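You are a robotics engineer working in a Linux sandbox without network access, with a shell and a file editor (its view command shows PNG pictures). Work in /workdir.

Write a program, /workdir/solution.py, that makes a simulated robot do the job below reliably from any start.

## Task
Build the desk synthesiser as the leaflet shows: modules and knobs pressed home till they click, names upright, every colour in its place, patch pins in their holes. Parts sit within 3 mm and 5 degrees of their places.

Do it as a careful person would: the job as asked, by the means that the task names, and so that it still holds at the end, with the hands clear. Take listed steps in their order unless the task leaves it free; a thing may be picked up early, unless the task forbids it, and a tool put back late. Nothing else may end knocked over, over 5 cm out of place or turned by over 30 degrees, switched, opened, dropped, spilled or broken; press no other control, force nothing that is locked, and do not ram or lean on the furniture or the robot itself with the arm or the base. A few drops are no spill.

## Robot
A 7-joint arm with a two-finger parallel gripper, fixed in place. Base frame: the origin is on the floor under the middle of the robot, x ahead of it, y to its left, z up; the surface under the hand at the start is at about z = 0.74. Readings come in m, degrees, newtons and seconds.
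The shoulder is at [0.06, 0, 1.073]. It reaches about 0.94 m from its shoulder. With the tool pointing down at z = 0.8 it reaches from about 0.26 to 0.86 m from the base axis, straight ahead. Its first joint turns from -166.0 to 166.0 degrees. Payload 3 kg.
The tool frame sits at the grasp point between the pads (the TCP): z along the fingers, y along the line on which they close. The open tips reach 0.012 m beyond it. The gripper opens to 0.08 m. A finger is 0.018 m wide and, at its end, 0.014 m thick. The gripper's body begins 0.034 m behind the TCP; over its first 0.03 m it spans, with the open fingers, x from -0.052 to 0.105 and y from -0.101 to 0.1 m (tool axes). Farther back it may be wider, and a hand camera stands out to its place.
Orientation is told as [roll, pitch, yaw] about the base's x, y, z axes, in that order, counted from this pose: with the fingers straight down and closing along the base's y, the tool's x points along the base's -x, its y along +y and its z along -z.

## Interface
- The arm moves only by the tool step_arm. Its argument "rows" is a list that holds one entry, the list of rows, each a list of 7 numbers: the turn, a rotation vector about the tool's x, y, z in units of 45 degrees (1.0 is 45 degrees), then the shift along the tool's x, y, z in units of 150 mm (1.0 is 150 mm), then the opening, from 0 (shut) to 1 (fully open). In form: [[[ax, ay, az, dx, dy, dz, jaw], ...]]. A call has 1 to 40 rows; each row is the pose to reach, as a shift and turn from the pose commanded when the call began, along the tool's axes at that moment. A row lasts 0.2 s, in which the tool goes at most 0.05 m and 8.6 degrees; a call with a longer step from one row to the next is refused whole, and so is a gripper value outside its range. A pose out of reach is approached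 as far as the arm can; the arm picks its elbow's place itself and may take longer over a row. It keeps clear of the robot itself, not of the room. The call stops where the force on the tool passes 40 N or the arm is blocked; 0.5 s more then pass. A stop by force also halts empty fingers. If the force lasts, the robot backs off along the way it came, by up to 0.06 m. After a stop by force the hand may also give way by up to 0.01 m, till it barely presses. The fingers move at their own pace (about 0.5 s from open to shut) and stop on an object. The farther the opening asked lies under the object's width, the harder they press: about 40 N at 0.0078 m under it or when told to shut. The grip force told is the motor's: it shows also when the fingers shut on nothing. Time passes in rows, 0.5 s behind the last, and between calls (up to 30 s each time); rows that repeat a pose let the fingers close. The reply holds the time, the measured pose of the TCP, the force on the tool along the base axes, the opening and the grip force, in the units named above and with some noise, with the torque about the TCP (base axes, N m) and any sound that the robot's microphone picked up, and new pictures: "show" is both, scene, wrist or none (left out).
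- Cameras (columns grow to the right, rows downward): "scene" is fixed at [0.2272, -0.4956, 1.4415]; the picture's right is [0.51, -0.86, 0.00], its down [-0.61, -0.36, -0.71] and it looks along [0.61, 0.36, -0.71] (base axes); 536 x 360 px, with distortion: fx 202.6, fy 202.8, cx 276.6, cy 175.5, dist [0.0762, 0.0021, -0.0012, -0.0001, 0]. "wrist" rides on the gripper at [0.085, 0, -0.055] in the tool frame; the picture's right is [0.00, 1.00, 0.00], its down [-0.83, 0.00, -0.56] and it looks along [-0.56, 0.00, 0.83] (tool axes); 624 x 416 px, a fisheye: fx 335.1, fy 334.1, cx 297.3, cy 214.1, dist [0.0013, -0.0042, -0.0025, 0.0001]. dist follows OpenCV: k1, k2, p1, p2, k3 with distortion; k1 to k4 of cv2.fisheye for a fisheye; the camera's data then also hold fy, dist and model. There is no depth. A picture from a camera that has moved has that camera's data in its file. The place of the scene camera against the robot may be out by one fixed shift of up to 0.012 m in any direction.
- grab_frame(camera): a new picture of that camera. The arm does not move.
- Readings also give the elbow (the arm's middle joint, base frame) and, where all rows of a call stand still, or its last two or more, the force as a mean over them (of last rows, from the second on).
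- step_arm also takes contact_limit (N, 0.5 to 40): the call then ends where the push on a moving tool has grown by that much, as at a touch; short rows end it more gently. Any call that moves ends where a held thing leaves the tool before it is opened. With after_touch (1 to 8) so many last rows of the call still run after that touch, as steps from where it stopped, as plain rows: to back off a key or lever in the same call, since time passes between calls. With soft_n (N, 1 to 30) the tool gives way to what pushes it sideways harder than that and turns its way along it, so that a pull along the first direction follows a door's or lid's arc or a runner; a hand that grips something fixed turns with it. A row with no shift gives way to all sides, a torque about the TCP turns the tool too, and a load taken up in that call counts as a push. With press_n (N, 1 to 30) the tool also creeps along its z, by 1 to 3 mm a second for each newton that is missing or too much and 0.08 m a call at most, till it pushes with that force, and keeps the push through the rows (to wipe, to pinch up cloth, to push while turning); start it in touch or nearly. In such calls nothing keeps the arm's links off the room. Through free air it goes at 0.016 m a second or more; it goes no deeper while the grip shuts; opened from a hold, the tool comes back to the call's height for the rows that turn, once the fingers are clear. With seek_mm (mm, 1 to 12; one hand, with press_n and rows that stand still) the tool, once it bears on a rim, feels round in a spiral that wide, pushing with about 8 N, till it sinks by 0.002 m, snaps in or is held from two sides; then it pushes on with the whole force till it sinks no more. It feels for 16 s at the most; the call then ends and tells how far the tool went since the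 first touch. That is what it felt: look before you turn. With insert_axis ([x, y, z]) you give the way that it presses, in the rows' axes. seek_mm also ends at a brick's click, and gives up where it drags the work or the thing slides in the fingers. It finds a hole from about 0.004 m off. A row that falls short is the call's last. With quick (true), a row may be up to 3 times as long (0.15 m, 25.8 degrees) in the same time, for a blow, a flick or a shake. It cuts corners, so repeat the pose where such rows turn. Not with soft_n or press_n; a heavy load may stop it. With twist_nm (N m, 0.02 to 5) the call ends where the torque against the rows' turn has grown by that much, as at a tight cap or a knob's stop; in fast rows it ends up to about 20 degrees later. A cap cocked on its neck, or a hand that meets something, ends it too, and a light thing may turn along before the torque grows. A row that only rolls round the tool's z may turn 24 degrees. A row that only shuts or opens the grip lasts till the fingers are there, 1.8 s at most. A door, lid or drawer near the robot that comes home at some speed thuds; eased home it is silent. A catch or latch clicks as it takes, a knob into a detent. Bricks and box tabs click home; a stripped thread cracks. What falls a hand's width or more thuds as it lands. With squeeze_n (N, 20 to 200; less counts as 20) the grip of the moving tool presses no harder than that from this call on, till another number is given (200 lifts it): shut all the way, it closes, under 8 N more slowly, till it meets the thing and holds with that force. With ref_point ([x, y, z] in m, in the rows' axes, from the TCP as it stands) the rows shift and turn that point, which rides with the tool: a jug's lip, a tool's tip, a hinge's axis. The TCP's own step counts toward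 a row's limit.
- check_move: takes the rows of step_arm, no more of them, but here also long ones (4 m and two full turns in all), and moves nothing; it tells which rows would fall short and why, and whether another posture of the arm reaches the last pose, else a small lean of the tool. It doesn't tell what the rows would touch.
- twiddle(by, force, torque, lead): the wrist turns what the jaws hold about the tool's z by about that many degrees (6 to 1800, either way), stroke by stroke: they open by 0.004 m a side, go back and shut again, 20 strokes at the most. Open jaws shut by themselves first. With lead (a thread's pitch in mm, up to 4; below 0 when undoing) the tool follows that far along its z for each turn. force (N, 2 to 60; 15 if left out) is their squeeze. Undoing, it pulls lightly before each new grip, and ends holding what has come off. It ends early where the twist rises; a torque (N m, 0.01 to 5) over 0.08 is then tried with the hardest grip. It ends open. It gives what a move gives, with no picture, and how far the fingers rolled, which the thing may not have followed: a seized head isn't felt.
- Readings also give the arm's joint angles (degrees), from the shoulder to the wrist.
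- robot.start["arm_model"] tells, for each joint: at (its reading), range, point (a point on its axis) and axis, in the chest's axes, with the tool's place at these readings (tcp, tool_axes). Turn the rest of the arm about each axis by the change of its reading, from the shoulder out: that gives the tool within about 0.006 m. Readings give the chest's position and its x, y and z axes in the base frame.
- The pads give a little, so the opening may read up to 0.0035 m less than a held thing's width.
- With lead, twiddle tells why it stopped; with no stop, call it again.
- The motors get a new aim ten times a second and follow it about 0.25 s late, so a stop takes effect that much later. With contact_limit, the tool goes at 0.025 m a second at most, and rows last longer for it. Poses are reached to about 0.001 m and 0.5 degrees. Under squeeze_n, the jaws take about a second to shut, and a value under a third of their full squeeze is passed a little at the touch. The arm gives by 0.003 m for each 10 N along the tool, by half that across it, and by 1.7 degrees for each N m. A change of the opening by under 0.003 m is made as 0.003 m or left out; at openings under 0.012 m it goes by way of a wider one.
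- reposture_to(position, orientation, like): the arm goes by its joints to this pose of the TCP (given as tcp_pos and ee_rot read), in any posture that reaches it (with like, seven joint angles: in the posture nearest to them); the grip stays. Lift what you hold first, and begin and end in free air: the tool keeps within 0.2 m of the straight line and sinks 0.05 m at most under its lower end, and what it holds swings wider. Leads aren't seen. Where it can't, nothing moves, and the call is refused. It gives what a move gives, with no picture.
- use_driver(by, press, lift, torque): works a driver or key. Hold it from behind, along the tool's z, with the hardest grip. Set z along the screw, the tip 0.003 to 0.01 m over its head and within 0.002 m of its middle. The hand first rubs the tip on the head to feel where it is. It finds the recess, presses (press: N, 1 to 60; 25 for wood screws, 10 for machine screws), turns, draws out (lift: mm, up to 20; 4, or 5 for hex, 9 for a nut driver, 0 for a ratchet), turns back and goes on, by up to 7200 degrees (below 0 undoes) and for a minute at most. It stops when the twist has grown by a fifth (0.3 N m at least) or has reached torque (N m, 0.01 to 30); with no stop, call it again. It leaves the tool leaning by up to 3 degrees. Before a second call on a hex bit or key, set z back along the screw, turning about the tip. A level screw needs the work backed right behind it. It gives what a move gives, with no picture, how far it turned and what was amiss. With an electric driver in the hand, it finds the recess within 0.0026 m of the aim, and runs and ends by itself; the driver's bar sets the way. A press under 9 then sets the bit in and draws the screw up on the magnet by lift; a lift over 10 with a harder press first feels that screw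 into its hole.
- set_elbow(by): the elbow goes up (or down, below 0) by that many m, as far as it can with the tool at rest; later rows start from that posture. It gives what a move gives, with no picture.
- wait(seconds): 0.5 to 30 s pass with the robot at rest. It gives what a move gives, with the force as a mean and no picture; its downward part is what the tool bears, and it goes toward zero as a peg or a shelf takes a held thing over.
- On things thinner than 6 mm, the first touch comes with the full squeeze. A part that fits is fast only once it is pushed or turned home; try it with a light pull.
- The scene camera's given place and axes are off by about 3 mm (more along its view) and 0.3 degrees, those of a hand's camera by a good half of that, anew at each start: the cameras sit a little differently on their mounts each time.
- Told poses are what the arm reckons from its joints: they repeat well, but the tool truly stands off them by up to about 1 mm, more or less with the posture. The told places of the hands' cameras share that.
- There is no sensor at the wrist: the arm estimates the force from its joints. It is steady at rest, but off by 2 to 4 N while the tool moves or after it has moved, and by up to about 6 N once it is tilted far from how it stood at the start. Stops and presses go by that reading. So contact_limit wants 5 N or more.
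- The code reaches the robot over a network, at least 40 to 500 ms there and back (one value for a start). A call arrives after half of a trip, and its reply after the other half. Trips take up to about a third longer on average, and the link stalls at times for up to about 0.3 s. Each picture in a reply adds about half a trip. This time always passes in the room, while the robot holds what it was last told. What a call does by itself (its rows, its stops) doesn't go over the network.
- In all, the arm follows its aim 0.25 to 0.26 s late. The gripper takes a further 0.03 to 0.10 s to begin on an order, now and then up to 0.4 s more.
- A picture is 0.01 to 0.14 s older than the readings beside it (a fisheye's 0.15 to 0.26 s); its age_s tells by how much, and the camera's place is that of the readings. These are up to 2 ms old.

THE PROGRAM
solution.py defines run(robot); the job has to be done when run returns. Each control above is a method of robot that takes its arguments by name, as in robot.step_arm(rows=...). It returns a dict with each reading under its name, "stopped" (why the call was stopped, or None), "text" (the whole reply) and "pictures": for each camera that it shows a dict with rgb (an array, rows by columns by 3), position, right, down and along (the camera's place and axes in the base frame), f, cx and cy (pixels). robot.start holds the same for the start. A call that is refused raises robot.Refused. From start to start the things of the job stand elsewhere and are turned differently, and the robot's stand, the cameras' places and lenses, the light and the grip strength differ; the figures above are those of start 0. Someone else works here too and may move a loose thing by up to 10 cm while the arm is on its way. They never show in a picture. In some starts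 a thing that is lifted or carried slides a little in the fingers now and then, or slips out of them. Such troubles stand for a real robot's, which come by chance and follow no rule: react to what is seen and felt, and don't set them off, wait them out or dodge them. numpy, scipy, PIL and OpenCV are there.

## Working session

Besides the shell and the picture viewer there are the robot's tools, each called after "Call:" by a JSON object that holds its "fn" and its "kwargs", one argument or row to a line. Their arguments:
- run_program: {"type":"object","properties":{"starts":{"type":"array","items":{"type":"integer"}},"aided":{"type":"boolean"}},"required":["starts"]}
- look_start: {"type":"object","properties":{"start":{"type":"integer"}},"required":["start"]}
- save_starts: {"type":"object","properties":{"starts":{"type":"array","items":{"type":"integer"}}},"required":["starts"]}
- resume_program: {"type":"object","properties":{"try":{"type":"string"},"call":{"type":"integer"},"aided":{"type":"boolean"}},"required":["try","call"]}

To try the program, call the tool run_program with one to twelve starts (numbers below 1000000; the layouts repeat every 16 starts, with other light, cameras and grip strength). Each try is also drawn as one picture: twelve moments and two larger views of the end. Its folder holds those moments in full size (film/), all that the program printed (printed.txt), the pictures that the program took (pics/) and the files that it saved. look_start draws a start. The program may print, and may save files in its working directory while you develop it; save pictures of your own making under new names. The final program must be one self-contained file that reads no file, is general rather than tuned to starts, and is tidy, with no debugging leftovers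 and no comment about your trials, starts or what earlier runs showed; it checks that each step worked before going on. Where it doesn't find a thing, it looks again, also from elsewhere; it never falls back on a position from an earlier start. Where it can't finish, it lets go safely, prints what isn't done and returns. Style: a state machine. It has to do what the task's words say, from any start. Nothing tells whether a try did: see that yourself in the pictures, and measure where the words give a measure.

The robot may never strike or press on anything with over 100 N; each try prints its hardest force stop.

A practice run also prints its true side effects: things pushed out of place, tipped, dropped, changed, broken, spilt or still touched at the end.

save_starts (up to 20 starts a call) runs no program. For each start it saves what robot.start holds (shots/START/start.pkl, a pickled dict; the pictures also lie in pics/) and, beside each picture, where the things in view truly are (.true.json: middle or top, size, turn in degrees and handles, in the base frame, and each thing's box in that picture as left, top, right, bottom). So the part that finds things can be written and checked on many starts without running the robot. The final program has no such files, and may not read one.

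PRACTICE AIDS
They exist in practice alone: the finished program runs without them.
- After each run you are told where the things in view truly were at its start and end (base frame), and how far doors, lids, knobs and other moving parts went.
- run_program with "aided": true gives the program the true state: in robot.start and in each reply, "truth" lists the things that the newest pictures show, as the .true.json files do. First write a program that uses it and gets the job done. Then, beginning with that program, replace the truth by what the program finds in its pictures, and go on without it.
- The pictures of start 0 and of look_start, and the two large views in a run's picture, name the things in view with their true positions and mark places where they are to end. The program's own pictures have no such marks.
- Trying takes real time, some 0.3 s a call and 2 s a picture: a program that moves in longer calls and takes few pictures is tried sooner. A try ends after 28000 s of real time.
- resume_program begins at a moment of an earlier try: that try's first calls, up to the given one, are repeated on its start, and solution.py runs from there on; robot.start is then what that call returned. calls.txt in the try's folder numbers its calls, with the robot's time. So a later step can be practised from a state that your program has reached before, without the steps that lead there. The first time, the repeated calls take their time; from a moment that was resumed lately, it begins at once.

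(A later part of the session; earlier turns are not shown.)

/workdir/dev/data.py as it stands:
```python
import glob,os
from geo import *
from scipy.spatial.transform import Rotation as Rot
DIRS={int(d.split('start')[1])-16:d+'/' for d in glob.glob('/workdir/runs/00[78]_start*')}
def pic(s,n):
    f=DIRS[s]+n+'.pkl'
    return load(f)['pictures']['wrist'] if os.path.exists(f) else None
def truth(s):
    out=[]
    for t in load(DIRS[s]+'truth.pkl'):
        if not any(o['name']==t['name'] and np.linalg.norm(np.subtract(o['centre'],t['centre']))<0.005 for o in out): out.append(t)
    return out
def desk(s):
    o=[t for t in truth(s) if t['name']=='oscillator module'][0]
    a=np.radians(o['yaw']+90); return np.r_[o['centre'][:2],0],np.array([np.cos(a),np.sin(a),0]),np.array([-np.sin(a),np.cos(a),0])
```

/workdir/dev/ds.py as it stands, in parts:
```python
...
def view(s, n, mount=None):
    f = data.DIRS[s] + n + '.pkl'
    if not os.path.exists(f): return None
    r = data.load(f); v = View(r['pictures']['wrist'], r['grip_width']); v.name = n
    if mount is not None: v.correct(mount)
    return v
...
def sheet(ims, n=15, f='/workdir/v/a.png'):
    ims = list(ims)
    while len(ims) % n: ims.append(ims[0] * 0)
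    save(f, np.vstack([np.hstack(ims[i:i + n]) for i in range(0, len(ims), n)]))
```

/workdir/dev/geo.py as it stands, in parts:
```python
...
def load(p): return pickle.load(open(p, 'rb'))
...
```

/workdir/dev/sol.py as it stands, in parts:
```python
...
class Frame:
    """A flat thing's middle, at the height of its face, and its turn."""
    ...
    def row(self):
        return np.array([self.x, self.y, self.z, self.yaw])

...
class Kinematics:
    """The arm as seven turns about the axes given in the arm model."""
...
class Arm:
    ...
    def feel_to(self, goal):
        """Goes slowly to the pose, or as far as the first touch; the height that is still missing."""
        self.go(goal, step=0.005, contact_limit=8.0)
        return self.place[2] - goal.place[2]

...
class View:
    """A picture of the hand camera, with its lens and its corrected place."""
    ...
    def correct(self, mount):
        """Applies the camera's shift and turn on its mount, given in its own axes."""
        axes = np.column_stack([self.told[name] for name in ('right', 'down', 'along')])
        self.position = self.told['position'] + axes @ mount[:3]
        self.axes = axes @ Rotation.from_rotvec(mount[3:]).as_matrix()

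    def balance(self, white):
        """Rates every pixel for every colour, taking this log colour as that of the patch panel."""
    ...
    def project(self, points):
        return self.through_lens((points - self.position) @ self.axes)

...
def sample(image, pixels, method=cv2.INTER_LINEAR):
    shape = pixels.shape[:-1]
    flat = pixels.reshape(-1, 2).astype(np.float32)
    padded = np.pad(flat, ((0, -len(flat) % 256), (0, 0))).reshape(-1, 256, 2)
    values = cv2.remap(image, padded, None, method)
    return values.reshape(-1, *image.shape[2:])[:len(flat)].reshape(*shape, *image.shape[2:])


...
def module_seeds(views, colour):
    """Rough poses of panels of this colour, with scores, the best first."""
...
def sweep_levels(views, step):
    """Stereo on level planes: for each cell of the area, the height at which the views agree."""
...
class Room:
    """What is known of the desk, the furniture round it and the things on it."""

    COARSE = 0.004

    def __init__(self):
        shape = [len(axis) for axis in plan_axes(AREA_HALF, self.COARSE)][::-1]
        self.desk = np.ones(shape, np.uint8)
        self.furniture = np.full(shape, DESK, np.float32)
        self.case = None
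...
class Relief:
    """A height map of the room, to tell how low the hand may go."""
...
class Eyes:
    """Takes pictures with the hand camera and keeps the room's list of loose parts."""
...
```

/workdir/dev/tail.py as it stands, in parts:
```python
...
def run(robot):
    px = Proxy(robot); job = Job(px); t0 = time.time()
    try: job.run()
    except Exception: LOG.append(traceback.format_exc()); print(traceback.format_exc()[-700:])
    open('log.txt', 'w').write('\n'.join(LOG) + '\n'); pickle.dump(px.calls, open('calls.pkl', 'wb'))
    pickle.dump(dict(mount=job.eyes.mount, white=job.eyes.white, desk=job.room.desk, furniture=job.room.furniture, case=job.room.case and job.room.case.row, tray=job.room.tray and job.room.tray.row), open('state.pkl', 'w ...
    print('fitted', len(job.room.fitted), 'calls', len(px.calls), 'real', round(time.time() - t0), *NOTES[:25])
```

```bash
cd /workdir/runs/016_start35 && ls pics | wc -l && sed -n 1,125p log.txt | cut -c1-200
```

```text
452
find_case [None try None]
    #1 step n11  PIC t3 [0.5886, 0.2467, 1.1372] F[-0.4, 0.9, 0.6] w0.08  
    #2 step n21  PIC t8 [0.5585, -0.301, 1.1382] F[0.4, 0.7, 1.2] w0.08  
    #3 repo n0  t10 [0.5595, -0.301, 1.1375] F[-0.4, 0.4, -0.2] w0.08  
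    #4 step n16  PIC t14 [0.6413, 0.0406, 1.1349] F[0.0, 0.0, -0.3] w0.08  
    #5 step n16  PIC t18 [0.514, 0.3671, 1.137] F[-0.8, -0.2, -0.3] w0.08  
    #6 repo n0  t20 [0.5138, 0.3671, 1.1369] F[-0.2, 1.0, -0.7] w0.08  
    #7 step n16  PIC t23 [0.2214, 0.5605, 1.1379] F[-0.4, 0.4, 0.3] w0.08  
    #8 repo n0  t25 [0.221, 0.5604, 1.1369] F[-0.7, 0.3, 0.4] w0.08  
    #9 step n32  PIC t32 [0.0529, 0.47, 1.14] F[2.3, 0.7, 2.5] w0.08  
    #10 repo n0  t33 [0.0526, 0.4697, 1.1407] F[1.6, 0.8, 2.9] w0.08  
    #11 step n14  PIC t37 [0.3228, 0.389, 1.1403] F[0.7, 0.9, 0.8] w0.08  
    #12 step n13  PIC t40 [0.496, 0.1759, 1.1399] F[0.1, 1.0, 1.3] w0.08  
    #13 step n14  PIC t44 [0.5175, -0.1061, 1.1392] F[-2.1, 2.1, 0.1] w0.08  
    #14 repo n0  t45 [0.5174, -0.1059, 1.1406] F[-1.2, 1.6, 1.7] w0.08  
  cpu 6
calibrate [None try None]
    #15 step n20  PIC t54 [0.4754, 0.3657, 0.9398] F[1.0, -1.0, 0.9] w0.08  
    #16 step n38  PIC t63 [0.4132, 0.4646, 0.874] F[0.4, 0.1, 0.8] w0.08  
    #17 repo n0  t65 [0.4132, 0.4651, 0.8739] F[0.4, -0.9, -0.8] w0.08  
    #18 step n15  PIC t68 [0.4268, 0.4577, 0.9512] F[-0.9, 0.9, -1.5] w0.08  
    #19 step n15  PIC t72 [0.4325, 0.4521, 0.8935] F[-1.4, 0.8, 0.6] w0.08  
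    #20 repo n0  t73 [0.4327, 0.4534, 0.8938] F[-1.6, 0.5, -1.0] w0.08  
    #21 step n19  PIC t78 [0.4344, 0.4645, 0.8934] F[0.6, 0.0, 1.2] w0.08  
    #22 step n9  PIC t81 [0.477, 0.365, 0.9404] F[0.5, 1.5, 0.8] w0.08  
    #23 repo n0  t82 [0.4769, 0.3653, 0.9405] F[0.2, 0.5, 1.6] w0.08  
  case [  0.5051   0.364    0.78   133.5848] mount [ 0.0017 -0.0008  0.     -0.0014 -0.0012  0.0001]
find_parts [None try None]
    #24 step n14  PIC t98 [0.593, 0.113, 0.9479] F[-1.6, 1.1, 0.9] w0.08  
    #25 step n9  PIC t100 [0.5536, -0.0201, 0.9489] F[-0.1, 2.4, 1.2] w0.08  
    #26 repo n0  t102 [0.5541, -0.0205, 0.949] F[-0.9, 0.8, 0.6] w0.08  
    #27 step n13  PIC t106 [0.7123, 0.1874, 0.9488] F[-1.8, 0.3, -0.7] w0.08  
    #28 repo n0  t107 [0.7132, 0.1863, 0.9494] F[-1.6, 1.3, -1.4] w0.08  
    #29 step n9  PIC t110 [0.6127, 0.0892, 0.9488] F[-0.8, 1.0, 0.0] w0.08  
    #30 step n13  PIC t113 [0.7992, 0.2704, 0.9482] F[-1.6, 1.2, 0.9] w0.08  
    #31 step n10  PIC t116 [0.6972, 0.1737, 0.9493] F[-1.7, 1.4, -0.2] w0.08  
  tray [  0.6729   0.1264   0.749  314.9428]
  loose black knob [0.6071 0.0386 0.7545] ax[-0. -0. -1.] q0.72 f0
  loose black knob [0.8433 0.1744 0.7485] ax[-0. -0. -1.] q0.64 f0
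  loose cream knob [0.7413 0.093  0.7545] ax[-0. -0. -1.] q0.64 f0
  loose cream knob [ 0.6214 -0.0011  0.7545] ax[-0. -0. -1.] q0.62 f0
  loose cream knob [0.6128 0.1343 0.7545] ax[-0. -0. -1.] q0.59 f0
  loose red knob [0.673  0.138  0.7545] ax[-0. -0. -1.] q0.81 f0
  loose red knob [0.8144 0.1087 0.7485] ax[-0. -0. -1.] q0.77 f0
  loose red knob [ 0.7685 -0.0344  0.7435] ax[0.67 0.72 0.16] q0.46 f0
  loose black module [0.3344 0.5723 0.7731] ax[0.71 0.71 0.  ] q0.73 f0
  loose blue module [0.228  0.467  0.7724] ax[0.71 0.71 0.  ] q0.81 f0
  loose green module [0.16   0.5465 0.7727] ax[-0.99  0.13  0.  ] q0.79 f0
  loose green pin [0.7863 0.169  0.771 ] ax[-0. -0. -1.] q0.74 f0
  loose green pin [0.8242 0.2455 0.746 ] ax[-0.04  1.    0.  ] q0.74 f0
  loose green pin [0.617  0.2491 0.7871] ax[-0.63 -0.77  0.12] q0.46 f0
  loose red pin [0.7884 0.0788 0.746 ] ax[-0.34 -0.94  0.  ] q0.76 f0
  loose red pin [0.7618 0.2541 0.7463] ax[-0.84 -0.55  0.03] q0.68 f0
  loose yellow pin [0.707  0.0667 0.752 ] ax[ 0.88  0.47 -0.  ] q0.72 f0
  loose yellow pin [0.748  0.3004 0.7465] ax[-0.55  0.83 -0.05] q0.71 f0
  cpu 20
choose [None try None]
  part None
search_again [oscillator module try 0]
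    #32 step n19  PIC t128 [0.4394, 0.5486, 0.9218] F[-0.5, 1.1, 0.1] w0.08  
    #33 step n9  PIC t130 [0.3092, 0.5839, 0.9202] F[-0.9, 1.7, -0.3] w0.08  
  tray [  0.6729   0.1264   0.749  314.9428]
  loose black knob [0.6071 0.0386 0.7545] ax[-0. -0. -1.] q0.72 f0
  loose black knob [0.8433 0.1744 0.7485] ax[-0. -0. -1.] q0.64 f0
  loose cream knob [0.7413 0.093  0.7545] ax[-0. -0. -1.] q0.64 f0
  loose cream knob [ 0.6214 -0.0011  0.7545] ax[-0. -0. -1.] q0.62 f0
  loose cream knob [0.6128 0.1343 0.7545] ax[-0. -0. -1.] q0.59 f0
  loose red knob [0.673  0.138  0.7545] ax[-0. -0. -1.] q0.81 f0
  loose red knob [0.8144 0.1087 0.7485] ax[-0. -0. -1.] q0.77 f0
  loose red knob [ 0.7685 -0.0344  0.7435] ax[0.67 0.72 0.16] q0.46 f0
  loose black module [0.3344 0.5723 0.7731] ax[0.71 0.71 0.  ] q0.73 f0
  loose blue module [0.228  0.467  0.7724] ax[0.71 0.71 0.  ] q0.81 f0
  loose green module [0.16   0.5465 0.7727] ax[-0.99  0.13  0.  ] q0.79 f0
  loose silver module [0.2813 0.6251 0.7733] ax[0.71 0.71 0.  ] q0.77 f0
  loose green pin [0.7863 0.169  0.771 ] ax[-0. -0. -1.] q0.74 f0
  loose green pin [0.8242 0.2455 0.746 ] ax[-0.04  1.    0.  ] q0.74 f0
  loose green pin [0.617  0.2491 0.7871] ax[-0.63 -0.77  0.12] q0.46 f0
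  loose red pin [0.7884 0.0788 0.746 ] ax[-0.34 -0.94  0.  ] q0.76 f0
  loose red pin [0.7618 0.2541 0.7463] ax[-0.84 -0.55  0.03] q0.68 f0
  loose yellow pin [0.707  0.0667 0.752 ] ax[ 0.88  0.47 -0.  ] q0.72 f0
  loose yellow pin [0.748  0.3004 0.7465] ax[-0.55  0.83 -0.05] q0.71 f0
choose [oscillator module try 0]
  part silver module [0.2813 0.6251 0.7733] ax[0.71 0.71 0.  ] q0.77 f0
inspect [oscillator module try 0]
    #34 step n14  PIC t134 [0.3046, 0.6807, 0.9035] F[-1.0, 0.0, -0.2] w0.08  
    #35 step n9  PIC t137 [0.2259, 0.6026, 0.9036] F[-0.8, 1.2, 0.7] w0.08  
  part silver module [0.2814 0.6252 0.7738] ax[0.71 0.71 0.  ] q0.80 f0
plan [oscillator module try 1]
give_up_part [oscillator module try 1]
choose [oscillator module try 1]
  part silver module [0.2814 0.6252 0.7738] ax[0.71 0.71 0.  ] q0.80 f1
inspect [oscillator module try 1]
    #36 step n9  PIC t140 [0.3087, 0.6778, 0.9045] F[-1.9, 0.2, 0.4] w0.08  
    #37 step n9  PIC t143 [0.2242, 0.6078, 0.9044] F[-1.9, 1.6, -0.6] w0.08  
  part silver module [0.2815 0.6252 0.7739] ax[0.71 0.71 0.  ] q0.80 f1
plan [oscillator module try 2]
give_up_part [oscillator module try 2]
choose [oscillator module try 2]
  part silver module [0.2815 0.6252 0.7739] ax[0.71 0.71 0.  ] q0.80 f2
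inspect [oscillator module try 2]
    #38 step n15  PIC t147 [0.2405, 0.6689, 0.9049] F[0.0, -0.4, 0.6] w0.08  
    #39 repo n0  t149 [0.2409, 0.6689, 0.9044] F[-0.7, 1.1, -0.4] w0.08  
    #40 step n9  PIC t151 [0.278, 0.5657, 0.9039] F[-0.4, 1.0, 1.3] w0.08  
  part silver module [0.2811 0.6255 0.7731] ax[0.71 0.71 0.  ] q0.79 f2
plan [oscillator module try 3]
give_up_part [oscillator module try 3]
choose [oscillator module try 3]
  part silver module [0.3842 0.7363 0.772 ] ax[-0.74  0.67  0.  ] q0.50 f0
inspect [oscillator module try 3]
    #41 step n12  PIC t155 [0.3444, 0.7802, 0.9032] F[-0.6, -0.8, 1.6] w0.08  
    #42 step n9  PIC t158 [0.3812, 0.676, 0.9029] F[-1.3, 0.9, 1.7] w0.08  
  part silver module [0.3842 0.7363 0.772 ] ax[-0.74  0.67  0.  ] q0.50 f0
choose [oscillator module try 4]
  part silver module [0.3842 0.7363 0.772 ] ax[-0.74  0.67  0.  ] q0.50 f0
search_again [oscillator module try 4]
    #43 step n12  PIC t161 [0.4042, 0.5652, 0.9201] F[-1.3, 0.5, 0.8] w0.08  
    #44 step n9  PIC t164 [0.3361, 0.4475, 0.9199] F[-1.8, 2.7, 0.4] w0.08  
    #45 step n12  PIC t167 [0.3174, 0.6875, 0.9192] F[-2.1, -0.7, 0.2] w0.08  
    #46 step n9  PIC t170 [0.2494, 0.5701, 0.921] F[-1.1, 1.8, 0.3] w0.08  
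  tray [  0.6729   0.1264   0.749  314.9428]
  loose black knob [0.6071 0.0386 0.7545] ax[-0. -0. -1.] q0.72 f0
  loose black knob [0.8433 0.1744 0.7485] ax[-0. -0. -1.] q0.64 f0
  loose cream knob [0.7413 0.093  0.7545] ax[-0. -0. -1.] q0.64 f0
  loose cream knob [ 0.6214 -0.0011  0.7545] ax[-0. -0. -1.] q0.62 f0
  loose cream knob [0.6128 0.1343 0.7545] ax[-0. -0. -1.] q0.59 f0
```

View /workdir/runs/016_start35/film.png

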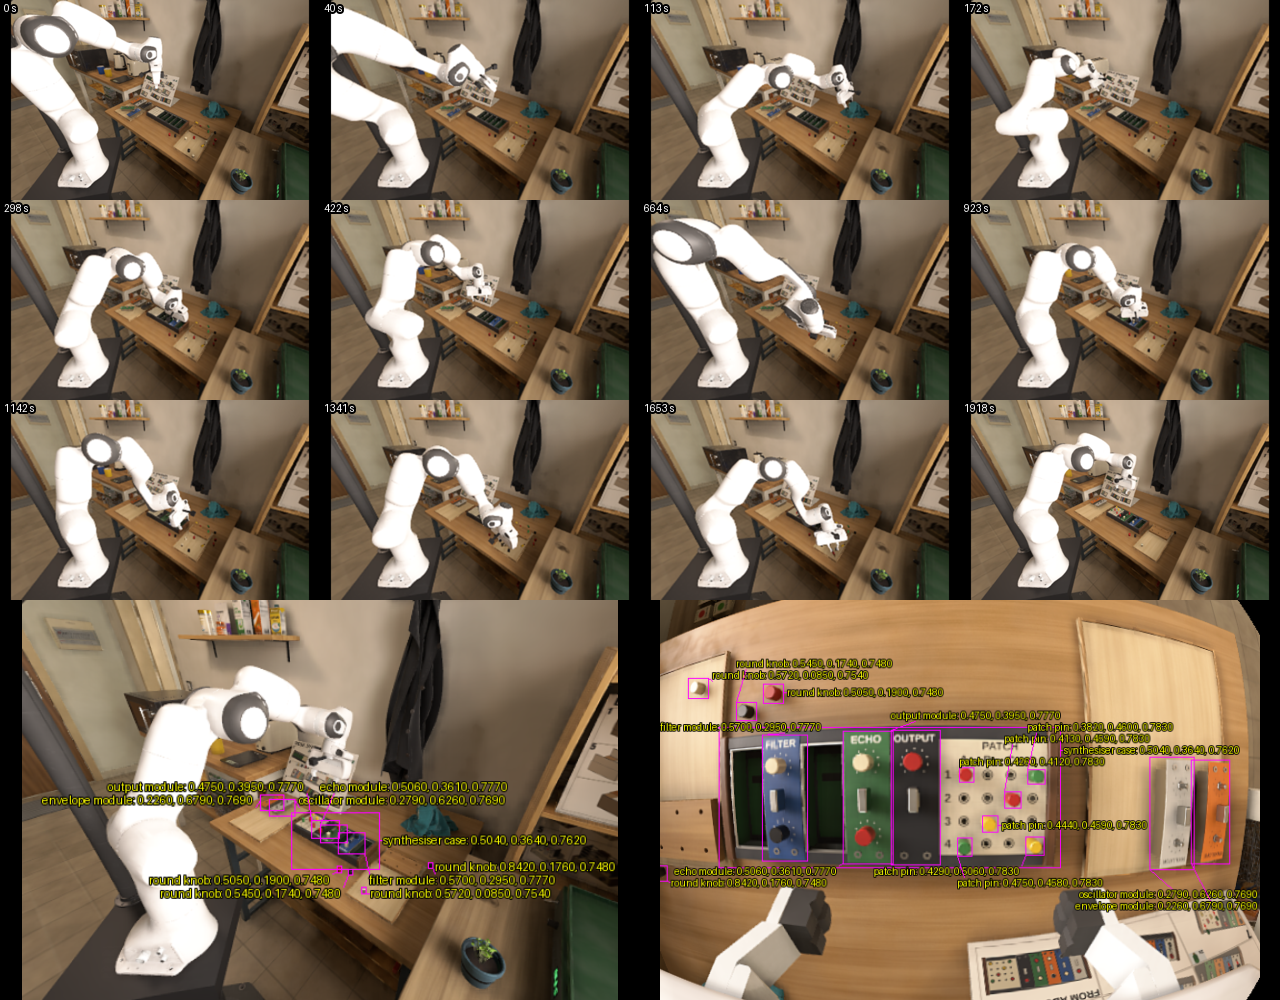

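```bash
cd /workdir/runs/016_start35 && grep -v '^  loose\|^  tray' log.txt | awk '/^choose \[oscillator module try 10|^choose \[oscillator module try 1[0-9]/{f=1} f' | sed 's/step //; s/contact_limit/cl/; s/, /,/g' | cut -c1-230 | sed -n 1,42p; echo ...; grep -v '^  loose\|^  tray' log.txt | awk '/^    #196 /{f=1} /^    #285 /{f=0} f' | sed 's/step //; s/contact_limit/cl/; s/, /,/g' | cut -c1-260
```

```text
choose [oscillator module try 10]
  part blue module [0.228  0.467  0.7724] ax[0.71 0.71 0.  ] q0.81 f0
inspect [filter module try 0]
    #75 n13  PIC t268 [0.2517,0.4125,0.9032] F[0.8,-0.2,2.0] w0.08  
    #76 n9  PIC t271 [0.2506,0.5217,0.9028] F[-0.1,-0.9,1.0] w0.08  
  part blue module [0.2274 0.4664 0.7743] ax[0.71 0.71 0.  ] q0.85 f0
plan [filter module try 1]
  grasp [0.2274 0.4664 0.7893] yaw 225 tilt 0.0 open 0.019 c[0.    0.    0.015] lean -90 v2.57 -> [0.5709 0.2948 0.782 ]
grip [filter module try 1]
    #77 n36  t279 [0.2273,0.4659,0.8098] F[-0.2,1.2,2.0] w0.0191  
    #78 n5 cl=8.0 t281 [0.2274,0.4668,0.7891] F[-0.3,0.7,1.5] w0.0191  
    #79 n3  t282 [0.2273,0.4668,0.789] F[-0.5,1.1,2.0] w0.0086  
    #80 n2  t283 [0.2273,0.466,0.8071] F[-0.1,0.3,-1.6] w0.0086  
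insert [filter module try 1]
    #81 n31  t290 [0.5713,0.2961,0.8322] F[-0.3,0.2,1.0] w0.0086  
    #82 n7 cl=8.0 t291 [0.5712,0.2958,0.8214] F[-1.3,0.7,1.7] w0.0086 stopped in row 4: the force on the tool changed by as much as was asked; the commanded pose now lies on the row's line,as far along as the tool got stopped in r
    #83 n3 press_n=10.0 seek_mm=5 t295 [0.5662,0.2915,0.8091] F[-0.5,0.6,2.4] w0.0086 stopped in row 3: it sank and bears again,or is held from two sides; the commanded pose is now the measured one the tool went since the first to
    #84 n6 press_n=28.0 t297 [0.569,0.2934,0.7959] F[-0.3,1.7,19.5] w0.0086  heard: snap
    #85 n1  t298 [0.569,0.2934,0.7959] F[4.4,3.5,11.7] w0.0086  
    #86 n2  t300 [0.569,0.2934,0.7959] F[-0.3,0.7,1.7] w0.0156  
    #87 n3  t301 [0.5659,0.2909,0.8251] F[0.2,1.4,-0.7] w0.0156  
check [filter module try 1]
    #88 n30  PIC t308 [0.4776,0.3659,0.9397] F[1.0,0.2,1.0] w0.0796  
    #89 repo n0  t310 [0.4775,0.3654,0.9406] F[0.7,0.9,1.2] w0.0796  
  case [  0.505    0.3638   0.78   133.503 ] mount [ 0.0017 -0.0008  0.     -0.0014 -0.0012  0.0001]
choose [filter module try 1]
  part blue module [0.2274 0.4664 0.7743] ax[0.71 0.71 0.  ] q0.85 f0
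search_again [envelope module try 0]
    #90 n33  PIC t317 [0.4333,0.4377,0.9194] F[0.1,-0.4,0.3] w0.0796  
    #91 repo n0  t319 [0.4335,0.4379,0.9202] F[-1.2,0.3,-0.7] w0.0796  
    #92 n9  PIC t322 [0.3991,0.569,0.9203] F[-0.7,0.9,0.5] w0.0796  
    #93 n27  PIC t328 [0.3487,0.6806,0.9202] F[-2.4,1.0,1.4] w0.0796  
    #94 repo n0  t330 [0.3486,0.6814,0.921] F[-1.9,1.7,-0.7] w0.0796  
    #95 n9  PIC t332 [0.2537,0.5852,0.9196] F[-1.5,0.7,0.6] w0.0796  
    #96 n21  PIC t337 [0.55,0.2761,0.9202] F[-1.3,1.6,0.0] w0.0796  
    #97 repo n0  t339 [0.5493,0.275,0.9204] F[0.5,0.5,1.0] w0.0796  
    #98 n9  PIC t341 [0.5139,0.4054,0.9206] F[0.0,0.4,0.6] w0.0796  
    #99 n30  PIC t348 [0.1916,0.8037,0.9222] F[-0.8,0.3,0.5] w0.0796  
    #100 repo n0  t350 [0.1924,0.8051,0.9206] F[-1.0,0.9,0.3] w0.0796  
    #101 n9  PIC t353 [0.2275,0.6734,0.9198] F[-0.7,1.4,1.9] w0.0796  
    #102 n30  PIC t360 [0.6638,0.1108,0.9206] F[-0.7,0.7,0.5] w0.0796  
    #103 repo n0  t362 [0.6644,0.1116,0.9204] F[-0.9,0.7,-0.6] w0.0796  
...
    #196 n13  PIC t680 [0.4727,0.1331,0.9289] F[2.9,0.7,2.0] w0.0796  
    #197 n9  PIC t682 [0.6074,0.132,0.9294] F[1.3,0.6,2.1] w0.0796  
choose [envelope module try 12]
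  part green module [0.16   0.5465 0.7727] ax[-0.99  0.13  0.  ] q0.79 f0
inspect [echo module try 0]
    #198 n21  PIC t688 [0.1841,0.4925,0.9016] F[1.3,0.3,0.6] w0.0796  
    #199 repo n0  t689 [0.1827,0.4913,0.9037] F[0.6,0.7,-0.2] w0.0796  
    #200 n9  PIC t692 [0.1834,0.6015,0.9035] F[0.4,0.2,1.1] w0.0796  
  part green module [0.1592 0.5465 0.7728] ax[-0.99  0.13  0.  ] q0.83 f0
plan [echo module try 1]
  grasp [0.1592 0.5465 0.7878] yaw 172 tilt 0.0 open 0.019 c[0.    0.    0.015] lean 90 v2.54 -> [0.5081 0.3606 0.782 ]
grip [echo module try 1]
    #201 n29  t698 [0.1592,0.5468,0.8081] F[0.7,1.1,2.2] w0.0187  
    #202 n5 cl=8.0 t700 [0.159,0.5466,0.7875] F[0.0,0.7,2.8] w0.0187  
    #203 n3  t702 [0.1588,0.5465,0.7876] F[-0.3,0.6,2.8] w0.0  
    #204 n2  t703 [0.1588,0.5465,0.7876] F[-0.2,0.8,2.9] w0.0191  
    #205 n3  t704 [0.1588,0.5462,0.8177] F[0.2,0.9,-0.5] w0.0191  
inspect [echo module try 1]
    #206 n16  PIC t708 [0.2094,0.5788,0.903] F[-1.5,0.5,-0.2] w0.08  
    #207 n9  PIC t711 [0.1016,0.5594,0.9034] F[-0.5,1.7,0.9] w0.08  
    #208 repo n0  t712 [0.1015,0.5599,0.9032] F[-1.5,2.4,0.7] w0.08  
  part green module [0.1592 0.5465 0.7728] ax[-0.99  0.13  0.  ] q0.83 f1
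choose [echo module try 2]
  part green module [0.1745 0.4898 0.7721] ax[-1.    0.01  0.  ] q0.83 f0
inspect [echo module try 2]
    #209 n9  PIC t715 [0.2244,0.5218,0.9034] F[-1.4,1.9,0.3] w0.08  
    #210 n9  PIC t718 [0.1159,0.5032,0.9034] F[0.5,0.7,0.0] w0.08  
  part green module [0.1746 0.4898 0.7727] ax[-1.    0.01  0.  ] q0.81 f0
plan [echo module try 3]
  grasp [0.1746 0.4898 0.7877] yaw 179 tilt 0.0 open 0.019 c[0.    0.    0.015] lean 90 v2.57 -> [0.5081 0.3606 0.782 ]
grip [echo module try 3]
    #211 n17  t722 [0.1745,0.4903,0.8068] F[0.1,0.4,1.6] w0.0191  
    #212 n4 cl=8.0 t723 [0.1748,0.4892,0.7878] F[0.5,1.0,2.2] w0.0191  
    #213 n3  t725 [0.1747,0.4893,0.7879] F[0.3,0.9,2.6] w0.0086  
    #214 n2  t726 [0.1745,0.4893,0.8057] F[0.2,1.5,-1.4] w0.0086  
insert [echo module try 3]
    #215 n17  t730 [0.5083,0.3601,0.832] F[0.5,0.1,0.4] w0.0086  
    #216 n7 cl=8.0 t732 [0.5077,0.361,0.7985] F[-0.4,1.8,1.6] w0.0086  
    #217 n6 press_n=28.0 t734 [0.5076,0.3616,0.7951] F[-7.1,-3.5,27.3] w0.0086  heard: snap
    #218 n1  t735 [0.5076,0.3616,0.7951] F[-3.8,-1.0,15.4] w0.0086  
    #219 n2  t736 [0.5076,0.3616,0.7951] F[0.9,0.2,3.2] w0.0156  
    #220 n3  t738 [0.5076,0.361,0.8235] F[-0.2,1.1,0.1] w0.0156  
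check [echo module try 3]
    #221 n9  PIC t740 [0.4777,0.3639,0.9403] F[0.8,1.3,1.8] w0.08  
    #222 repo n0  t741 [0.4763,0.365,0.9409] F[1.3,0.8,1.9] w0.08  
  case [  0.5054   0.3637   0.78   133.4942] mount [ 0.0017 -0.0008  0.     -0.0014 -0.0012  0.0001]
choose [echo module try 3]
  part black module [0.3344 0.5723 0.7731] ax[0.71 0.71 0.  ] q0.73 f0
inspect [output module try 0]
    #223 n14  PIC t745 [0.2803,0.5964,0.905] F[2.6,0.2,1.9] w0.08  
    #224 n9  PIC t747 [0.3549,0.5162,0.9039] F[0.4,1.1,2.4] w0.08  
  part black module [0.3344 0.5725 0.7734] ax[0.71 0.71 0.  ] q0.79 f0
plan [output module try 1]
  grasp [0.3344 0.5725 0.7884] yaw 45 tilt 0.0 open 0.019 c[0.    0.    0.015] lean 90 v2.47 -> [0.4772 0.3934 0.782 ]
grip [output module try 1]
    #225 n30  t754 [0.3349,0.5728,0.8084] F[0.1,1.9,1.7] w0.0191  
    #226 n4 cl=8.0 t756 [0.3347,0.5727,0.7884] F[0.0,1.2,3.2] w0.0191  
    #227 n3  t757 [0.3347,0.5726,0.7886] F[-0.1,0.8,3.1] w0.0086  
    #228 n2  t758 [0.334,0.5723,0.8058] F[0.5,0.6,-1.0] w0.0086  
insert [output module try 1]
    #229 n31  t765 [0.4781,0.394,0.8322] F[0.5,0.9,1.0] w0.0086  
    #230 n7 cl=8.0 t767 [0.4776,0.3937,0.8213] F[0.3,0.5,1.9] w0.0086 stopped in row 4: the force on the tool changed by as much as was asked; the commanded pose now lies on the row's line,as far along as the tool got stopped in row 4: the force on the tool ch
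    #231 n3 press_n=10.0 seek_mm=5 t772 [0.4745,0.3927,0.7976] F[0.1,0.4,2.4] w0.0086 stopped in row 3: it sank and bears again,or is held from two sides; the commanded pose is now the measured one the tool went since the first touch: [-0.0026,-0.0007,-0.0233]
    #232 n6 press_n=28.0 t774 [0.4742,0.3931,0.7954] F[-7.5,-6.1,25.8] w0.0086  heard: snap
    #233 n1  t774 [0.4742,0.3931,0.7954] F[-5.2,-4.3,18.1] w0.0086  
    #234 n2  t776 [0.4741,0.393,0.7954] F[0.3,0.2,2.5] w0.0156  
    #235 n3  t777 [0.4746,0.3924,0.8234] F[0.4,0.7,0.1] w0.0156  
check [output module try 1]
    #236 n9  PIC t780 [0.4776,0.3642,0.9402] F[0.2,1.3,2.5] w0.08  
  case [  0.5053   0.3635   0.78   133.5063] mount [ 0.0017 -0.0008  0.     -0.0014 -0.0012  0.0001]
choose [output module try 1]
  part cream knob [0.7413 0.093  0.7545] ax[-0. -0. -1.] q0.64 f0
inspect [upper knob of the filter module try 0]
    #237 n15  PIC t784 [0.7358,0.1538,0.8855] F[0.2,2.7,1.5] w0.08  
    #238 repo n0  t785 [0.7351,0.1526,0.8853] F[-0.1,1.5,-0.2] w0.08  
    #239 n9  PIC t788 [0.7028,0.0471,0.8852] F[-0.7,1.6,1.0] w0.08  
  part cream knob [0.7416 0.0931 0.7545] ax[-0. -0. -1.] q0.62 f0
plan [upper knob of the filter module try 1]
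  grasp [0.7416 0.0931 0.762 ] yaw 90 tilt 0.0 open 0.026 c[ 0.     -0.      0.0075] lean -0 v2.56 -> [0.5464 0.2708 0.7929]
grip [upper knob of the filter module try 1]
    #240 n17  t793 [0.7421,0.0924,0.782] F[-0.2,1.3,3.0] w0.0261  
    #241 n5 cl=8.0 t795 [0.7414,0.0929,0.7615] F[0.4,0.9,2.9] w0.0261  
    #242 n3  t796 [0.7404,0.0928,0.7616] F[0.9,1.1,1.9] w0.0148  
    #243 n2  t797 [0.7405,0.093,0.7794] F[1.6,0.7,0.0] w0.0148  
insert [upper knob of the filter module try 1]
    #244 n14  t800 [0.5468,0.2713,0.8182] F[1.0,2.2,2.1] w0.0148  
    #245 n4 cl=8.0 t802 [0.547,0.2712,0.8104] F[-1.1,-0.3,2.7] w0.0148 stopped in row 4: the force on the tool changed by as much as was asked; the commanded pose now lies on the row's line,as far along as the tool got stopped in row 4: the force on the tool c
    #246 n3 press_n=10.0 seek_mm=5 t807 [0.5452,0.2703,0.8008] F[0.1,-0.7,4.5] w0.0148 stopped in row 3: it sank and bears again,or is held from two sides; the commanded pose is now the measured one the tool went since the first touch: [-0.0017,-0.0011,-0.0097
    #247 n6 press_n=28.0 t809 [0.5452,0.2708,0.7955] F[-5.7,-2.5,23.9] w0.0144  heard: snap
    #248 n1  t810 [0.5452,0.2708,0.7954] F[-2.5,0.6,16.2] w0.0144  
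    #249 n2  t812 [0.5452,0.2707,0.7954] F[1.0,0.8,3.0] w0.0226  
    #250 n3  t813 [0.5456,0.2698,0.8254] F[0.6,1.2,-1.0] w0.0226  
check [upper knob of the filter module try 1]
    #251 n24  PIC t818 [0.4776,0.3657,0.94] F[1.3,1.1,2.2] w0.0796  
    #252 repo n0  t820 [0.4781,0.3646,0.9406] F[0.8,0.9,0.9] w0.0796  
    #253 n10  PIC t822 [0.5107,0.3189,0.9234] F[-0.6,2.8,2.3] w0.0796  
    #254 n9  PIC t825 [0.5364,0.2121,0.9241] F[-0.4,1.7,1.3] w0.0796  
    #255 repo n0  t826 [0.5365,0.2124,0.9234] F[0.6,1.1,1.5] w0.0796  
  case [  0.5052   0.3636   0.78   133.5009] mount [ 0.0017 -0.0008  0.     -0.0014 -0.0012  0.0001]
choose [upper knob of the filter module try 1]
  part cream knob [ 0.6214 -0.0011  0.7545] ax[-0. -0. -1.] q0.62 f0
inspect [upper knob of the filter module try 1]
    #256 n14  PIC t832 [0.645,0.0532,0.8853] F[-1.9,1.6,1.2] w0.0796  
    #257 n9  PIC t834 [0.566,-0.0217,0.8841] F[0.6,3.0,0.3] w0.0796  
  part cream knob [ 0.6215 -0.0018  0.7545] ax[-0. -0. -1.] q0.62 f0
plan [upper knob of the filter module try 2]
  grasp [ 0.6215 -0.0018  0.762 ] yaw 0 tilt 0.0 open 0.026 c[0.     0.     0.0075] lean -0 v2.56 -> [0.5463 0.2709 0.7929]
grip [upper knob of the filter module try 2]
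    #258 n24  t841 [0.6212,-0.0025,0.7825] F[-0.6,1.8,1.2] w0.0257  
    #259 n5 cl=8.0 t843 [0.6217,-0.0013,0.7622] F[0.5,0.4,1.6] w0.0257  
    #260 n3  t844 [0.6215,-0.0012,0.7622] F[0.4,0.5,1.3] w0.0148  
    #261 n2  t845 [0.622,-0.0017,0.7802] F[0.0,0.4,0.1] w0.0148  
insert [upper knob of the filter module try 2]
    #262 n18  t850 [0.5466,0.2716,0.8177] F[-0.6,1.3,2.1] w0.0148  
    #263 n4 cl=8.0 t851 [0.5466,0.2716,0.8175] F[-0.3,1.2,3.9] w0.0148 stopped in row 3: the force on the tool changed by as much as was asked; the commanded pose now lies on the row's line,as far along as the tool got stopped in row 3: the force on the tool c
    #264 n3 press_n=10.0 seek_mm=5 t868 [0.5515,0.2734,0.8174] F[-2.6,4.0,6.8] w0.0148  the tool went since the first touch: [0.0049,0.0019,-0.0001]
    #265 n2  t869 [0.5522,0.2719,0.8294] F[1.0,0.2,-0.7] w0.0148  
set_down [upper knob of the filter module try 2]
    #266 n18  t873 [0.5738,0.0838,0.7747] F[-0.3,1.2,1.5] w0.0148  
    #267 n3 cl=8.0 t875 [0.5741,0.0839,0.7631] F[0.2,1.1,2.1] w0.0148  
    #268 n2  t876 [0.574,0.0839,0.7632] F[-0.1,1.0,2.0] w0.023  
    #269 n3  t877 [0.5733,0.0842,0.7972] F[0.5,2.5,-1.0] w0.023  
    #270 n36  PIC t885 [0.477,0.364,0.9411] F[0.8,0.2,1.8] w0.08  
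inspect [upper knob of the filter module try 2]
    #271 n22  PIC t890 [0.6229,0.1162,0.8854] F[-1.5,3.0,0.7] w0.08  
    #272 n9  PIC t893 [0.5157,0.0978,0.885] F[-0.5,1.0,-0.4] w0.08  
  part cream knob [0.5733 0.0835 0.7545] ax[-0. -0. -1.] q0.59 f1
plan [upper knob of the filter module try 3]
  grasp [0.5719 0.0827 0.762 ] yaw 30 tilt 0.0 open 0.026 c[-0.0016  0.      0.0075] lean -0 v2.55 -> [0.5461 0.2708 0.7929]
grip [upper knob of the filter module try 3]
    #273 n16  t898 [0.5721,0.0824,0.7813] F[0.8,0.8,2.5] w0.0261  
    #274 n4 cl=8.0 t899 [0.5724,0.083,0.7627] F[0.7,2.2,2.3] w0.0261  
    #275 n3  t901 [0.5721,0.0832,0.7626] F[0.6,1.7,1.3] w0.0148  
    #276 n2  t902 [0.5716,0.0825,0.7803] F[1.0,1.2,-0.7] w0.0148  
insert [upper knob of the filter module try 3]
    #277 n14  t905 [0.5467,0.2701,0.8176] F[0.6,0.7,3.9] w0.0148  
    #278 n4 cl=8.0 t906 [0.5467,0.27,0.8174] F[0.2,0.7,5.2] w0.0148 stopped in row 2: the force on the tool changed by as much as was asked; the commanded pose now lies on the row's line,as far along as the tool got stopped in row 2: the force on the tool chan
    #279 n3 press_n=10.0 seek_mm=5 t924 [0.5519,0.2718,0.8172] F[-1.9,4.7,10.5] w0.0144  the tool went since the first touch: [0.005,0.0019,-0.0002]
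    #280 n1  t924 [0.5521,0.2714,0.8172] F[-1.4,4.5,8.2] w0.0144  
    #281 n2  t926 [0.5523,0.2694,0.8303] F[0.4,1.0,-0.7] w0.0144  
set_down [upper knob of the filter module try 3]
    #282 n18  t930 [0.5719,0.0836,0.7752] F[1.0,0.7,1.5] w0.0144  
    #283 n3 cl=8.0 t931 [0.5719,0.0847,0.7632] F[-0.5,0.8,2.1] w0.0144  
    #284 n2  t933 [0.5719,0.0847,0.7632] F[-0.4,0.6,2.3] w0.0226  
```

```bash
cd /workdir/runs && for d in 007_start*; do echo $d $(stat -c %y $d/over0.pkl $d/sur5.pkl $d/film.png | cut -c12-19); done; grep -v '^  loose\|^  tray' 016_start35/log.txt | awk '/^    #400 /{f=1} /^    #520 /{f=0} f' | grep -v 'PIC\|repo\|^choose\|^plan\|^inspect\|^check' | sed 's/step //; s/contact_limit/cl/; s/, /,/g; s/stopped in row .: the force on the tool changed.*/TOUCH/' | cut -c1-170 | tail -75
```

```text
007_start16 08:42:58 08:44:23 00:00:00
007_start17 08:42:57 08:44:22 00:00:00
007_start18 08:42:22 08:43:50 00:00:00
007_start19 08:42:20 08:43:54 00:00:00
007_start20 08:42:22 08:43:49 00:00:00
007_start21 08:42:22 08:43:53 00:00:00
007_start22 08:42:55 08:44:27 00:00:00
007_start23 08:42:53 08:44:19 00:00:00
grip [upper knob of the output module try 1]
    #455 n40  t1518 [0.8147,0.1091,0.7769] F[0.1,0.6,2.0] w0.0257  
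    #456 n4 cl=8.0 t1519 [0.8139,0.1096,0.7572] F[-0.1,0.5,1.7] w0.0257  
    #457 n3  t1521 [0.8139,0.1096,0.7572] F[-0.1,0.6,1.6] w0.0152  
    #458 n2  t1522 [0.8129,0.1093,0.775] F[0.2,0.9,-0.1] w0.0152  
insert [upper knob of the output module try 1]
    #459 n40  t1530 [0.4994,0.3394,0.8401] F[0.4,-0.3,1.3] w0.0152  
    #460 n8  t1533 [0.4532,0.3712,0.818] F[-1.5,0.8,0.8] w0.0152  
    #461 n3 cl=8.0 t1534 [0.4537,0.3708,0.8121] F[-0.9,0.9,2.9] w0.0152 TOUCH
    #462 n3 press_n=10.0 seek_mm=5 t1540 [0.4514,0.3715,0.8022] F[-0.3,1.3,1.5] w0.0148 stopped in row 3: it sank and bears again,or is held from two sides; the commanded
    #463 n6 press_n=28.0 t1542 [0.4523,0.3725,0.7958] F[-3.4,-2.6,22.3] w0.0148  heard: snap
    #464 n1  t1542 [0.4523,0.3725,0.7954] F[-0.8,-0.2,13.8] w0.0148  
    #465 n2  t1544 [0.4523,0.3724,0.7954] F[-0.9,0.0,3.3] w0.0226  
    #466 n3  t1545 [0.4515,0.3714,0.8254] F[-1.8,1.9,0.2] w0.0226  
  case [  0.5053   0.3636   0.78   133.5296] mount [ 0.0017 -0.0008  0.     -0.0014 -0.0012  0.0001]
  part red pin [0.7887 0.0782 0.746 ] ax[-0.34 -0.94  0.  ] q0.75 f0
  part red pin [0.7888 0.0784 0.7471] ax[-0.36 -0.92 -0.12] q0.73 f0
  grasp [0.7894 0.0712 0.7538] yaw -21 tilt -8.0 open 0.043 c[0.0041 0.0065 0.0063] lean -8 v2.10 -> None
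grip [red pin in A1 try 1]
    #471 n34  t1564 [0.7894,0.0715,0.7737] F[-1.2,1.2,1.7] w0.0429  
    #472 n4 cl=8.0 t1566 [0.7896,0.0711,0.7538] F[-0.2,1.0,1.9] w0.0429  
    #473 n3  t1567 [0.7895,0.0712,0.7538] F[-0.1,1.1,1.9] w0.032  
    #474 n2  t1568 [0.7895,0.071,0.7718] F[-0.8,1.1,-0.6] w0.032  
set_down [red pin in A1 try 1]
    #475 n34  t1576 [0.6431,0.1343,0.7723] F[-0.9,1.2,1.0] w0.032  
    #476 n3 cl=8.0 t1577 [0.6427,0.1341,0.76] F[-0.8,1.0,3.1] w0.032  
    #477 n2  t1578 [0.6428,0.1338,0.76] F[-0.7,0.9,3.6] w0.0402  
    #478 n3  t1580 [0.643,0.1335,0.795] F[0.0,0.4,0.0] w0.0402  
  part red pin [0.647  0.1262 0.7516] ax[ 0.33  0.94 -0.12] q0.78 f0
  grasp [0.6449 0.1202 0.7616] yaw 71 tilt -32.0 open 0.022 c[-0.0001  0.      0.0119] lean 51 v1.94 -> [0.4288 0.4123 0.79  ]
grip [red pin in A1 try 2]
    #481 n20  t1590 [0.6449,0.1199,0.7827] F[0.6,0.0,3.7] w0.0222  
    #482 n5 cl=8.0 t1591 [0.6446,0.1203,0.761] F[2.3,0.4,3.4] w0.0222  
    #483 n3  t1593 [0.6446,0.1203,0.761] F[2.3,0.6,3.3] w0.0105  
    #484 n2  t1594 [0.6449,0.1202,0.7786] F[0.9,1.5,0.6] w0.0105  
insert [red pin in A1 try 2]
    #485 n19  t1598 [0.4317,0.4211,0.8193] F[-2.2,2.1,1.2] w0.0105  
    #486 n5 cl=8.0 t1600 [0.4315,0.4209,0.8095] F[-2.5,1.7,2.4] w0.0105 TOUCH
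    #487 n3 press_n=10.0 seek_mm=5 t1607 [0.4293,0.4213,0.7962] F[-2.3,1.6,1.5] w0.0105 stopped in row 3: it sank and bears again,or is held from two sides; the commanded
    #488 n2  t1608 [0.4293,0.4212,0.7962] F[-2.3,1.8,0.9] w0.0187  
    #489 n3  t1609 [0.4294,0.4211,0.8307] F[-2.7,1.9,-1.5] w0.0187  
  case [  0.5053   0.3636   0.78   133.5901] mount [ 0.0017 -0.0008  0.     -0.0014 -0.0012  0.0001]
  part red pin [0.7618 0.2541 0.7463] ax[-0.84 -0.55  0.03] q0.68 f0
  part red pin [0.7618 0.2532 0.7487] ax[-0.69 -0.64  0.33] q0.72 f0
  grasp [0.763  0.2542 0.7527] yaw 43 tilt 0.0 open 0.022 c[ 0.0016 -0.      0.004 ] lean -109 v2.65 -> None
grip [red pin in C2 try 1]
    #494 n27  t1630 [0.7631,0.2545,0.7724] F[-0.4,0.8,2.1] w0.0222  
    #495 n4 cl=8.0 t1632 [0.7624,0.2544,0.7528] F[0.6,1.3,2.8] w0.0222  
    #496 n3  t1633 [0.7628,0.254,0.7528] F[-0.5,1.1,3.0] w0.0109  
    #497 n2  t1634 [0.763,0.254,0.771] F[0.5,0.6,-0.7] w0.0109  
set_down [red pin in C2 try 1]
    #498 n16  t1638 [0.6299,0.0278,0.7734] F[0.8,0.8,2.3] w0.0109  
    #499 n3 cl=8.0 t1639 [0.6302,0.028,0.7617] F[0.4,0.4,3.3] w0.0109  
    #500 n2  t1640 [0.6301,0.0279,0.7617] F[0.3,0.4,3.4] w0.0187  
    #501 n3  t1642 [0.6298,0.0278,0.7964] F[0.3,0.2,1.5] w0.0187  
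  part red pin [0.6314 0.0165 0.7524] ax[ 0.13 -0.99 -0.04] q0.80 f0
  grasp [0.6304 0.0245 0.7613] yaw 97 tilt 50.0 open 0.022 c[-0.0017  0.      0.0119] lean -38 v1.91 -> [0.4142 0.4593 0.79  ]
grip [red pin in C2 try 2]
    #505 n11  t1653 [0.6309,0.0244,0.781] F[-1.8,1.1,1.2] w0.0218  
    #506 n4 cl=8.0 t1654 [0.6308,0.0242,0.7614] F[-2.2,2.6,2.5] w0.0218  
    #507 n3  t1656 [0.6308,0.0241,0.7616] F[-2.3,2.6,3.1] w0.0109  
    #508 n2  t1657 [0.6303,0.0242,0.7791] F[-2.9,2.4,-1.2] w0.0109  
insert [red pin in C2 try 2]
    #509 n24  t1662 [0.4052,0.4573,0.8179] F[0.1,0.6,2.6] w0.0109  
    #510 n4 cl=8.0 t1664 [0.4056,0.4567,0.8002] F[-2.7,1.3,5.4] w0.0105  
    #511 n2  t1665 [0.4056,0.4568,0.7997] F[-1.0,1.8,2.6] w0.0187  
    #512 n3  t1666 [0.4061,0.4563,0.8343] F[0.3,0.9,0.4] w0.0187  
  case [  0.5049   0.364    0.78   133.5807] mount [ 0.0017 -0.0008  0.     -0.0014 -0.0012  0.0001]
  part yellow pin [0.7482 0.3002 0.7465] ax[-0.61  0.79 -0.05] q0.74 f0
  part yellow pin [0.7481 0.3001 0.7461] ax[-0.61  0.79 -0.01] q0.74 f0
  grasp [0.7491 0.2988 0.7557] yaw 128 tilt -32.0 open 0.022 c[0.0037 0.     0.009 ] lean 57 v1.71 -> [0.68   0.2042 0.771 ]
grip [yellow pin in B3 try 1]
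    #517 n18  t1687 [0.7494,0.2994,0.7753] F[1.6,2.5,3.1] w0.0218  
    #518 n4 cl=8.0 t1688 [0.7489,0.2994,0.7569] F[1.3,0.2,3.3] w0.0218  
    #519 n3  t1690 [0.7489,0.2992,0.7557] F[1.0,-0.1,2.9] w0.0105  
```

```bash
cd /workdir/dev && cat > rp.py <<'E'
"""Offline access to a debug run: R=Run('016_start35'); R.view(n), R.room()."""
from ds import *
import glob, json
class Run:
    def __init__(s, name):
        s.d = glob.glob(f'/workdir/runs/*{name}')[-1] + '/'; s.calls = pickle.load(open(s.d + 'calls.pkl', 'rb')); s.st = pickle.load(open(s.d + 'state.pkl', 'rb'))
        s.pics = [i for i, c in enumerate(s.calls) if i and not isinstance(c[2], str) and c[2].get('pictures')]
        s.files = dict(zip(s.pics, sorted(glob.glob(s.d + 'pics/*_wrist.png'), key=lambda f: int(os.path.basename(f).split('_')[0]))[1:]))
        s.K = Kinematics(s.calls[0][2])
    def reply(s, n):
        r = dict(s.calls[n][2]); r['pictures'] = {k: dict(v) for k, v in r['pictures'].items()}
        if n in s.files: r['pictures']['wrist']['rgb'] = cv2.imread(s.files[n])[..., ::-1].copy()
        return r
    def view(s, n):
        r = s.reply(n); v = View(r['pictures']['wrist'], r['grip_width']); v.correct(s.st['mount']); v.name = n
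        if s.st['white'] is not None: v.balance(s.st['white'])
        return v
    def views(s, a, b): return [s.view(n) for n in s.pics if a <= n <= b]
    def room(s):
        r = Room(); r.desk, r.furniture = s.st['desk'], s.st['furniture']; r.case = Frame(*s.st['case']); r.tray = s.st['tray'] is not None and Frame(*s.st['tray']) or None; return r
    def eyes(s):
        e = Eyes.__new__(Eyes); e.room = s.room(); e.kinematics = s.K; return e
def roommap(room, txt=''):
    z = cv2.dilate(Relief(room).heights, np.ones((3, 3)))[::4, ::4]
    col = cv2.applyColorMap(np.clip((z - 0.70) / 0.3 * 255, 0, 255).astype(np.uint8), cv2.COLORMAP_JET)[..., ::-1].copy()
    h, w = room.desk.shape; col = col[:h, :w]; col[(room.desk == 0) & (z[:h, :w] < .741)] = 0
    im = np.transpose(col, (1, 0, 2))[::-1, ::-1].astype(np.uint8).copy()[20:300, 40:440]; cv2.putText(im, txt, (2, 14), 0, .5, (255, 255, 255)); return im
E
cat > a.py <<'E'
from rp import *
R=Run('016_start35'); room=R.room(); im=roommap(room); v=R.view(34); w=R.view(251)
im=cv2.resize(im,(624,416))
t=np.dstack([v.tints['orange'],v.tints['red'],v.tints['silver']])*255
V=R.views(1,23); z,q=sweep_levels(R.views(1,31),.004)
col=cv2.applyColorMap(np.clip((z-0.70)/0.3*255,0,255).astype(np.uint8),cv2.COLORMAP_JET)[...,::-1]*np.clip((q-.2)/.2,0,1)[...,None]
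col=cv2.resize(np.transpose(col,(1,0,2))[::-1,::-1].astype(np.uint8)[20:300,40:440],(624,416))
sheet([im,col,v.rgb.astype(np.uint8),t.astype(np.uint8),w.rgb.astype(np.uint8),np.dstack([w.tints['cream']*255]*3).astype(np.uint8)],2)
print([(round(s,2),f.row.round(3)) for s,f in module_seeds(V,'orange')[:4]])
p=np.array([[.226,.679,.773]])+[[.02,.02,0],[-.02,-.02,0],[.01,-.01,0]]
for n in (7,9,34,35): u=R.view(n); l=sample(u.log,u.project(p))-R.st['white']; print(n,np.c_[l[:,0]-l[:,1],l[:,1]-l[:,2],l[:,1]].round(2).tolist())
E
python3 a.py
```

```text
[(0.8, array([  0.228,   0.679,   0.774, 130.   ])), (0.79, array([  0.231,   0.678,   0.774, 140.   ])), (0.75, array([  0.228,   0.68 ,   0.774, 130.   ])), (0.74, array([  0.231,   0.679,   0.774, 140.   ]))]
7 [[0.5400000214576721, 0.5699999928474426, -0.949999988079071], [0.03999999910593033, -0.05999999865889549, -0.30000001192092896], [0.5799999833106995, 0.7300000190734863, -1.0399999618530273]]
9 [[0.5, 0.5199999809265137, -0.6800000071525574], [0.18000000715255737, 0.05999999865889549, -0.550000011920929], [0.5400000214576721, 0.7200000286102295, -0.7300000190734863]]
34 [[0.47999998927116394, 0.38999998569488525, -0.9700000286102295], [0.3799999952316284, 0.23999999463558197, -1.5199999809265137], [0.5400000214576721, 0.5600000023841858, -1.149999976158142]]
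35 [[0.5799999833106995, 0.6899999976158142, -1.0199999809265137], [0.30000001192092896, 0.17000000178813934, -1.090000033378601], [0.5799999833106995, 0.7300000190734863, -1.0800000429153442]]
```

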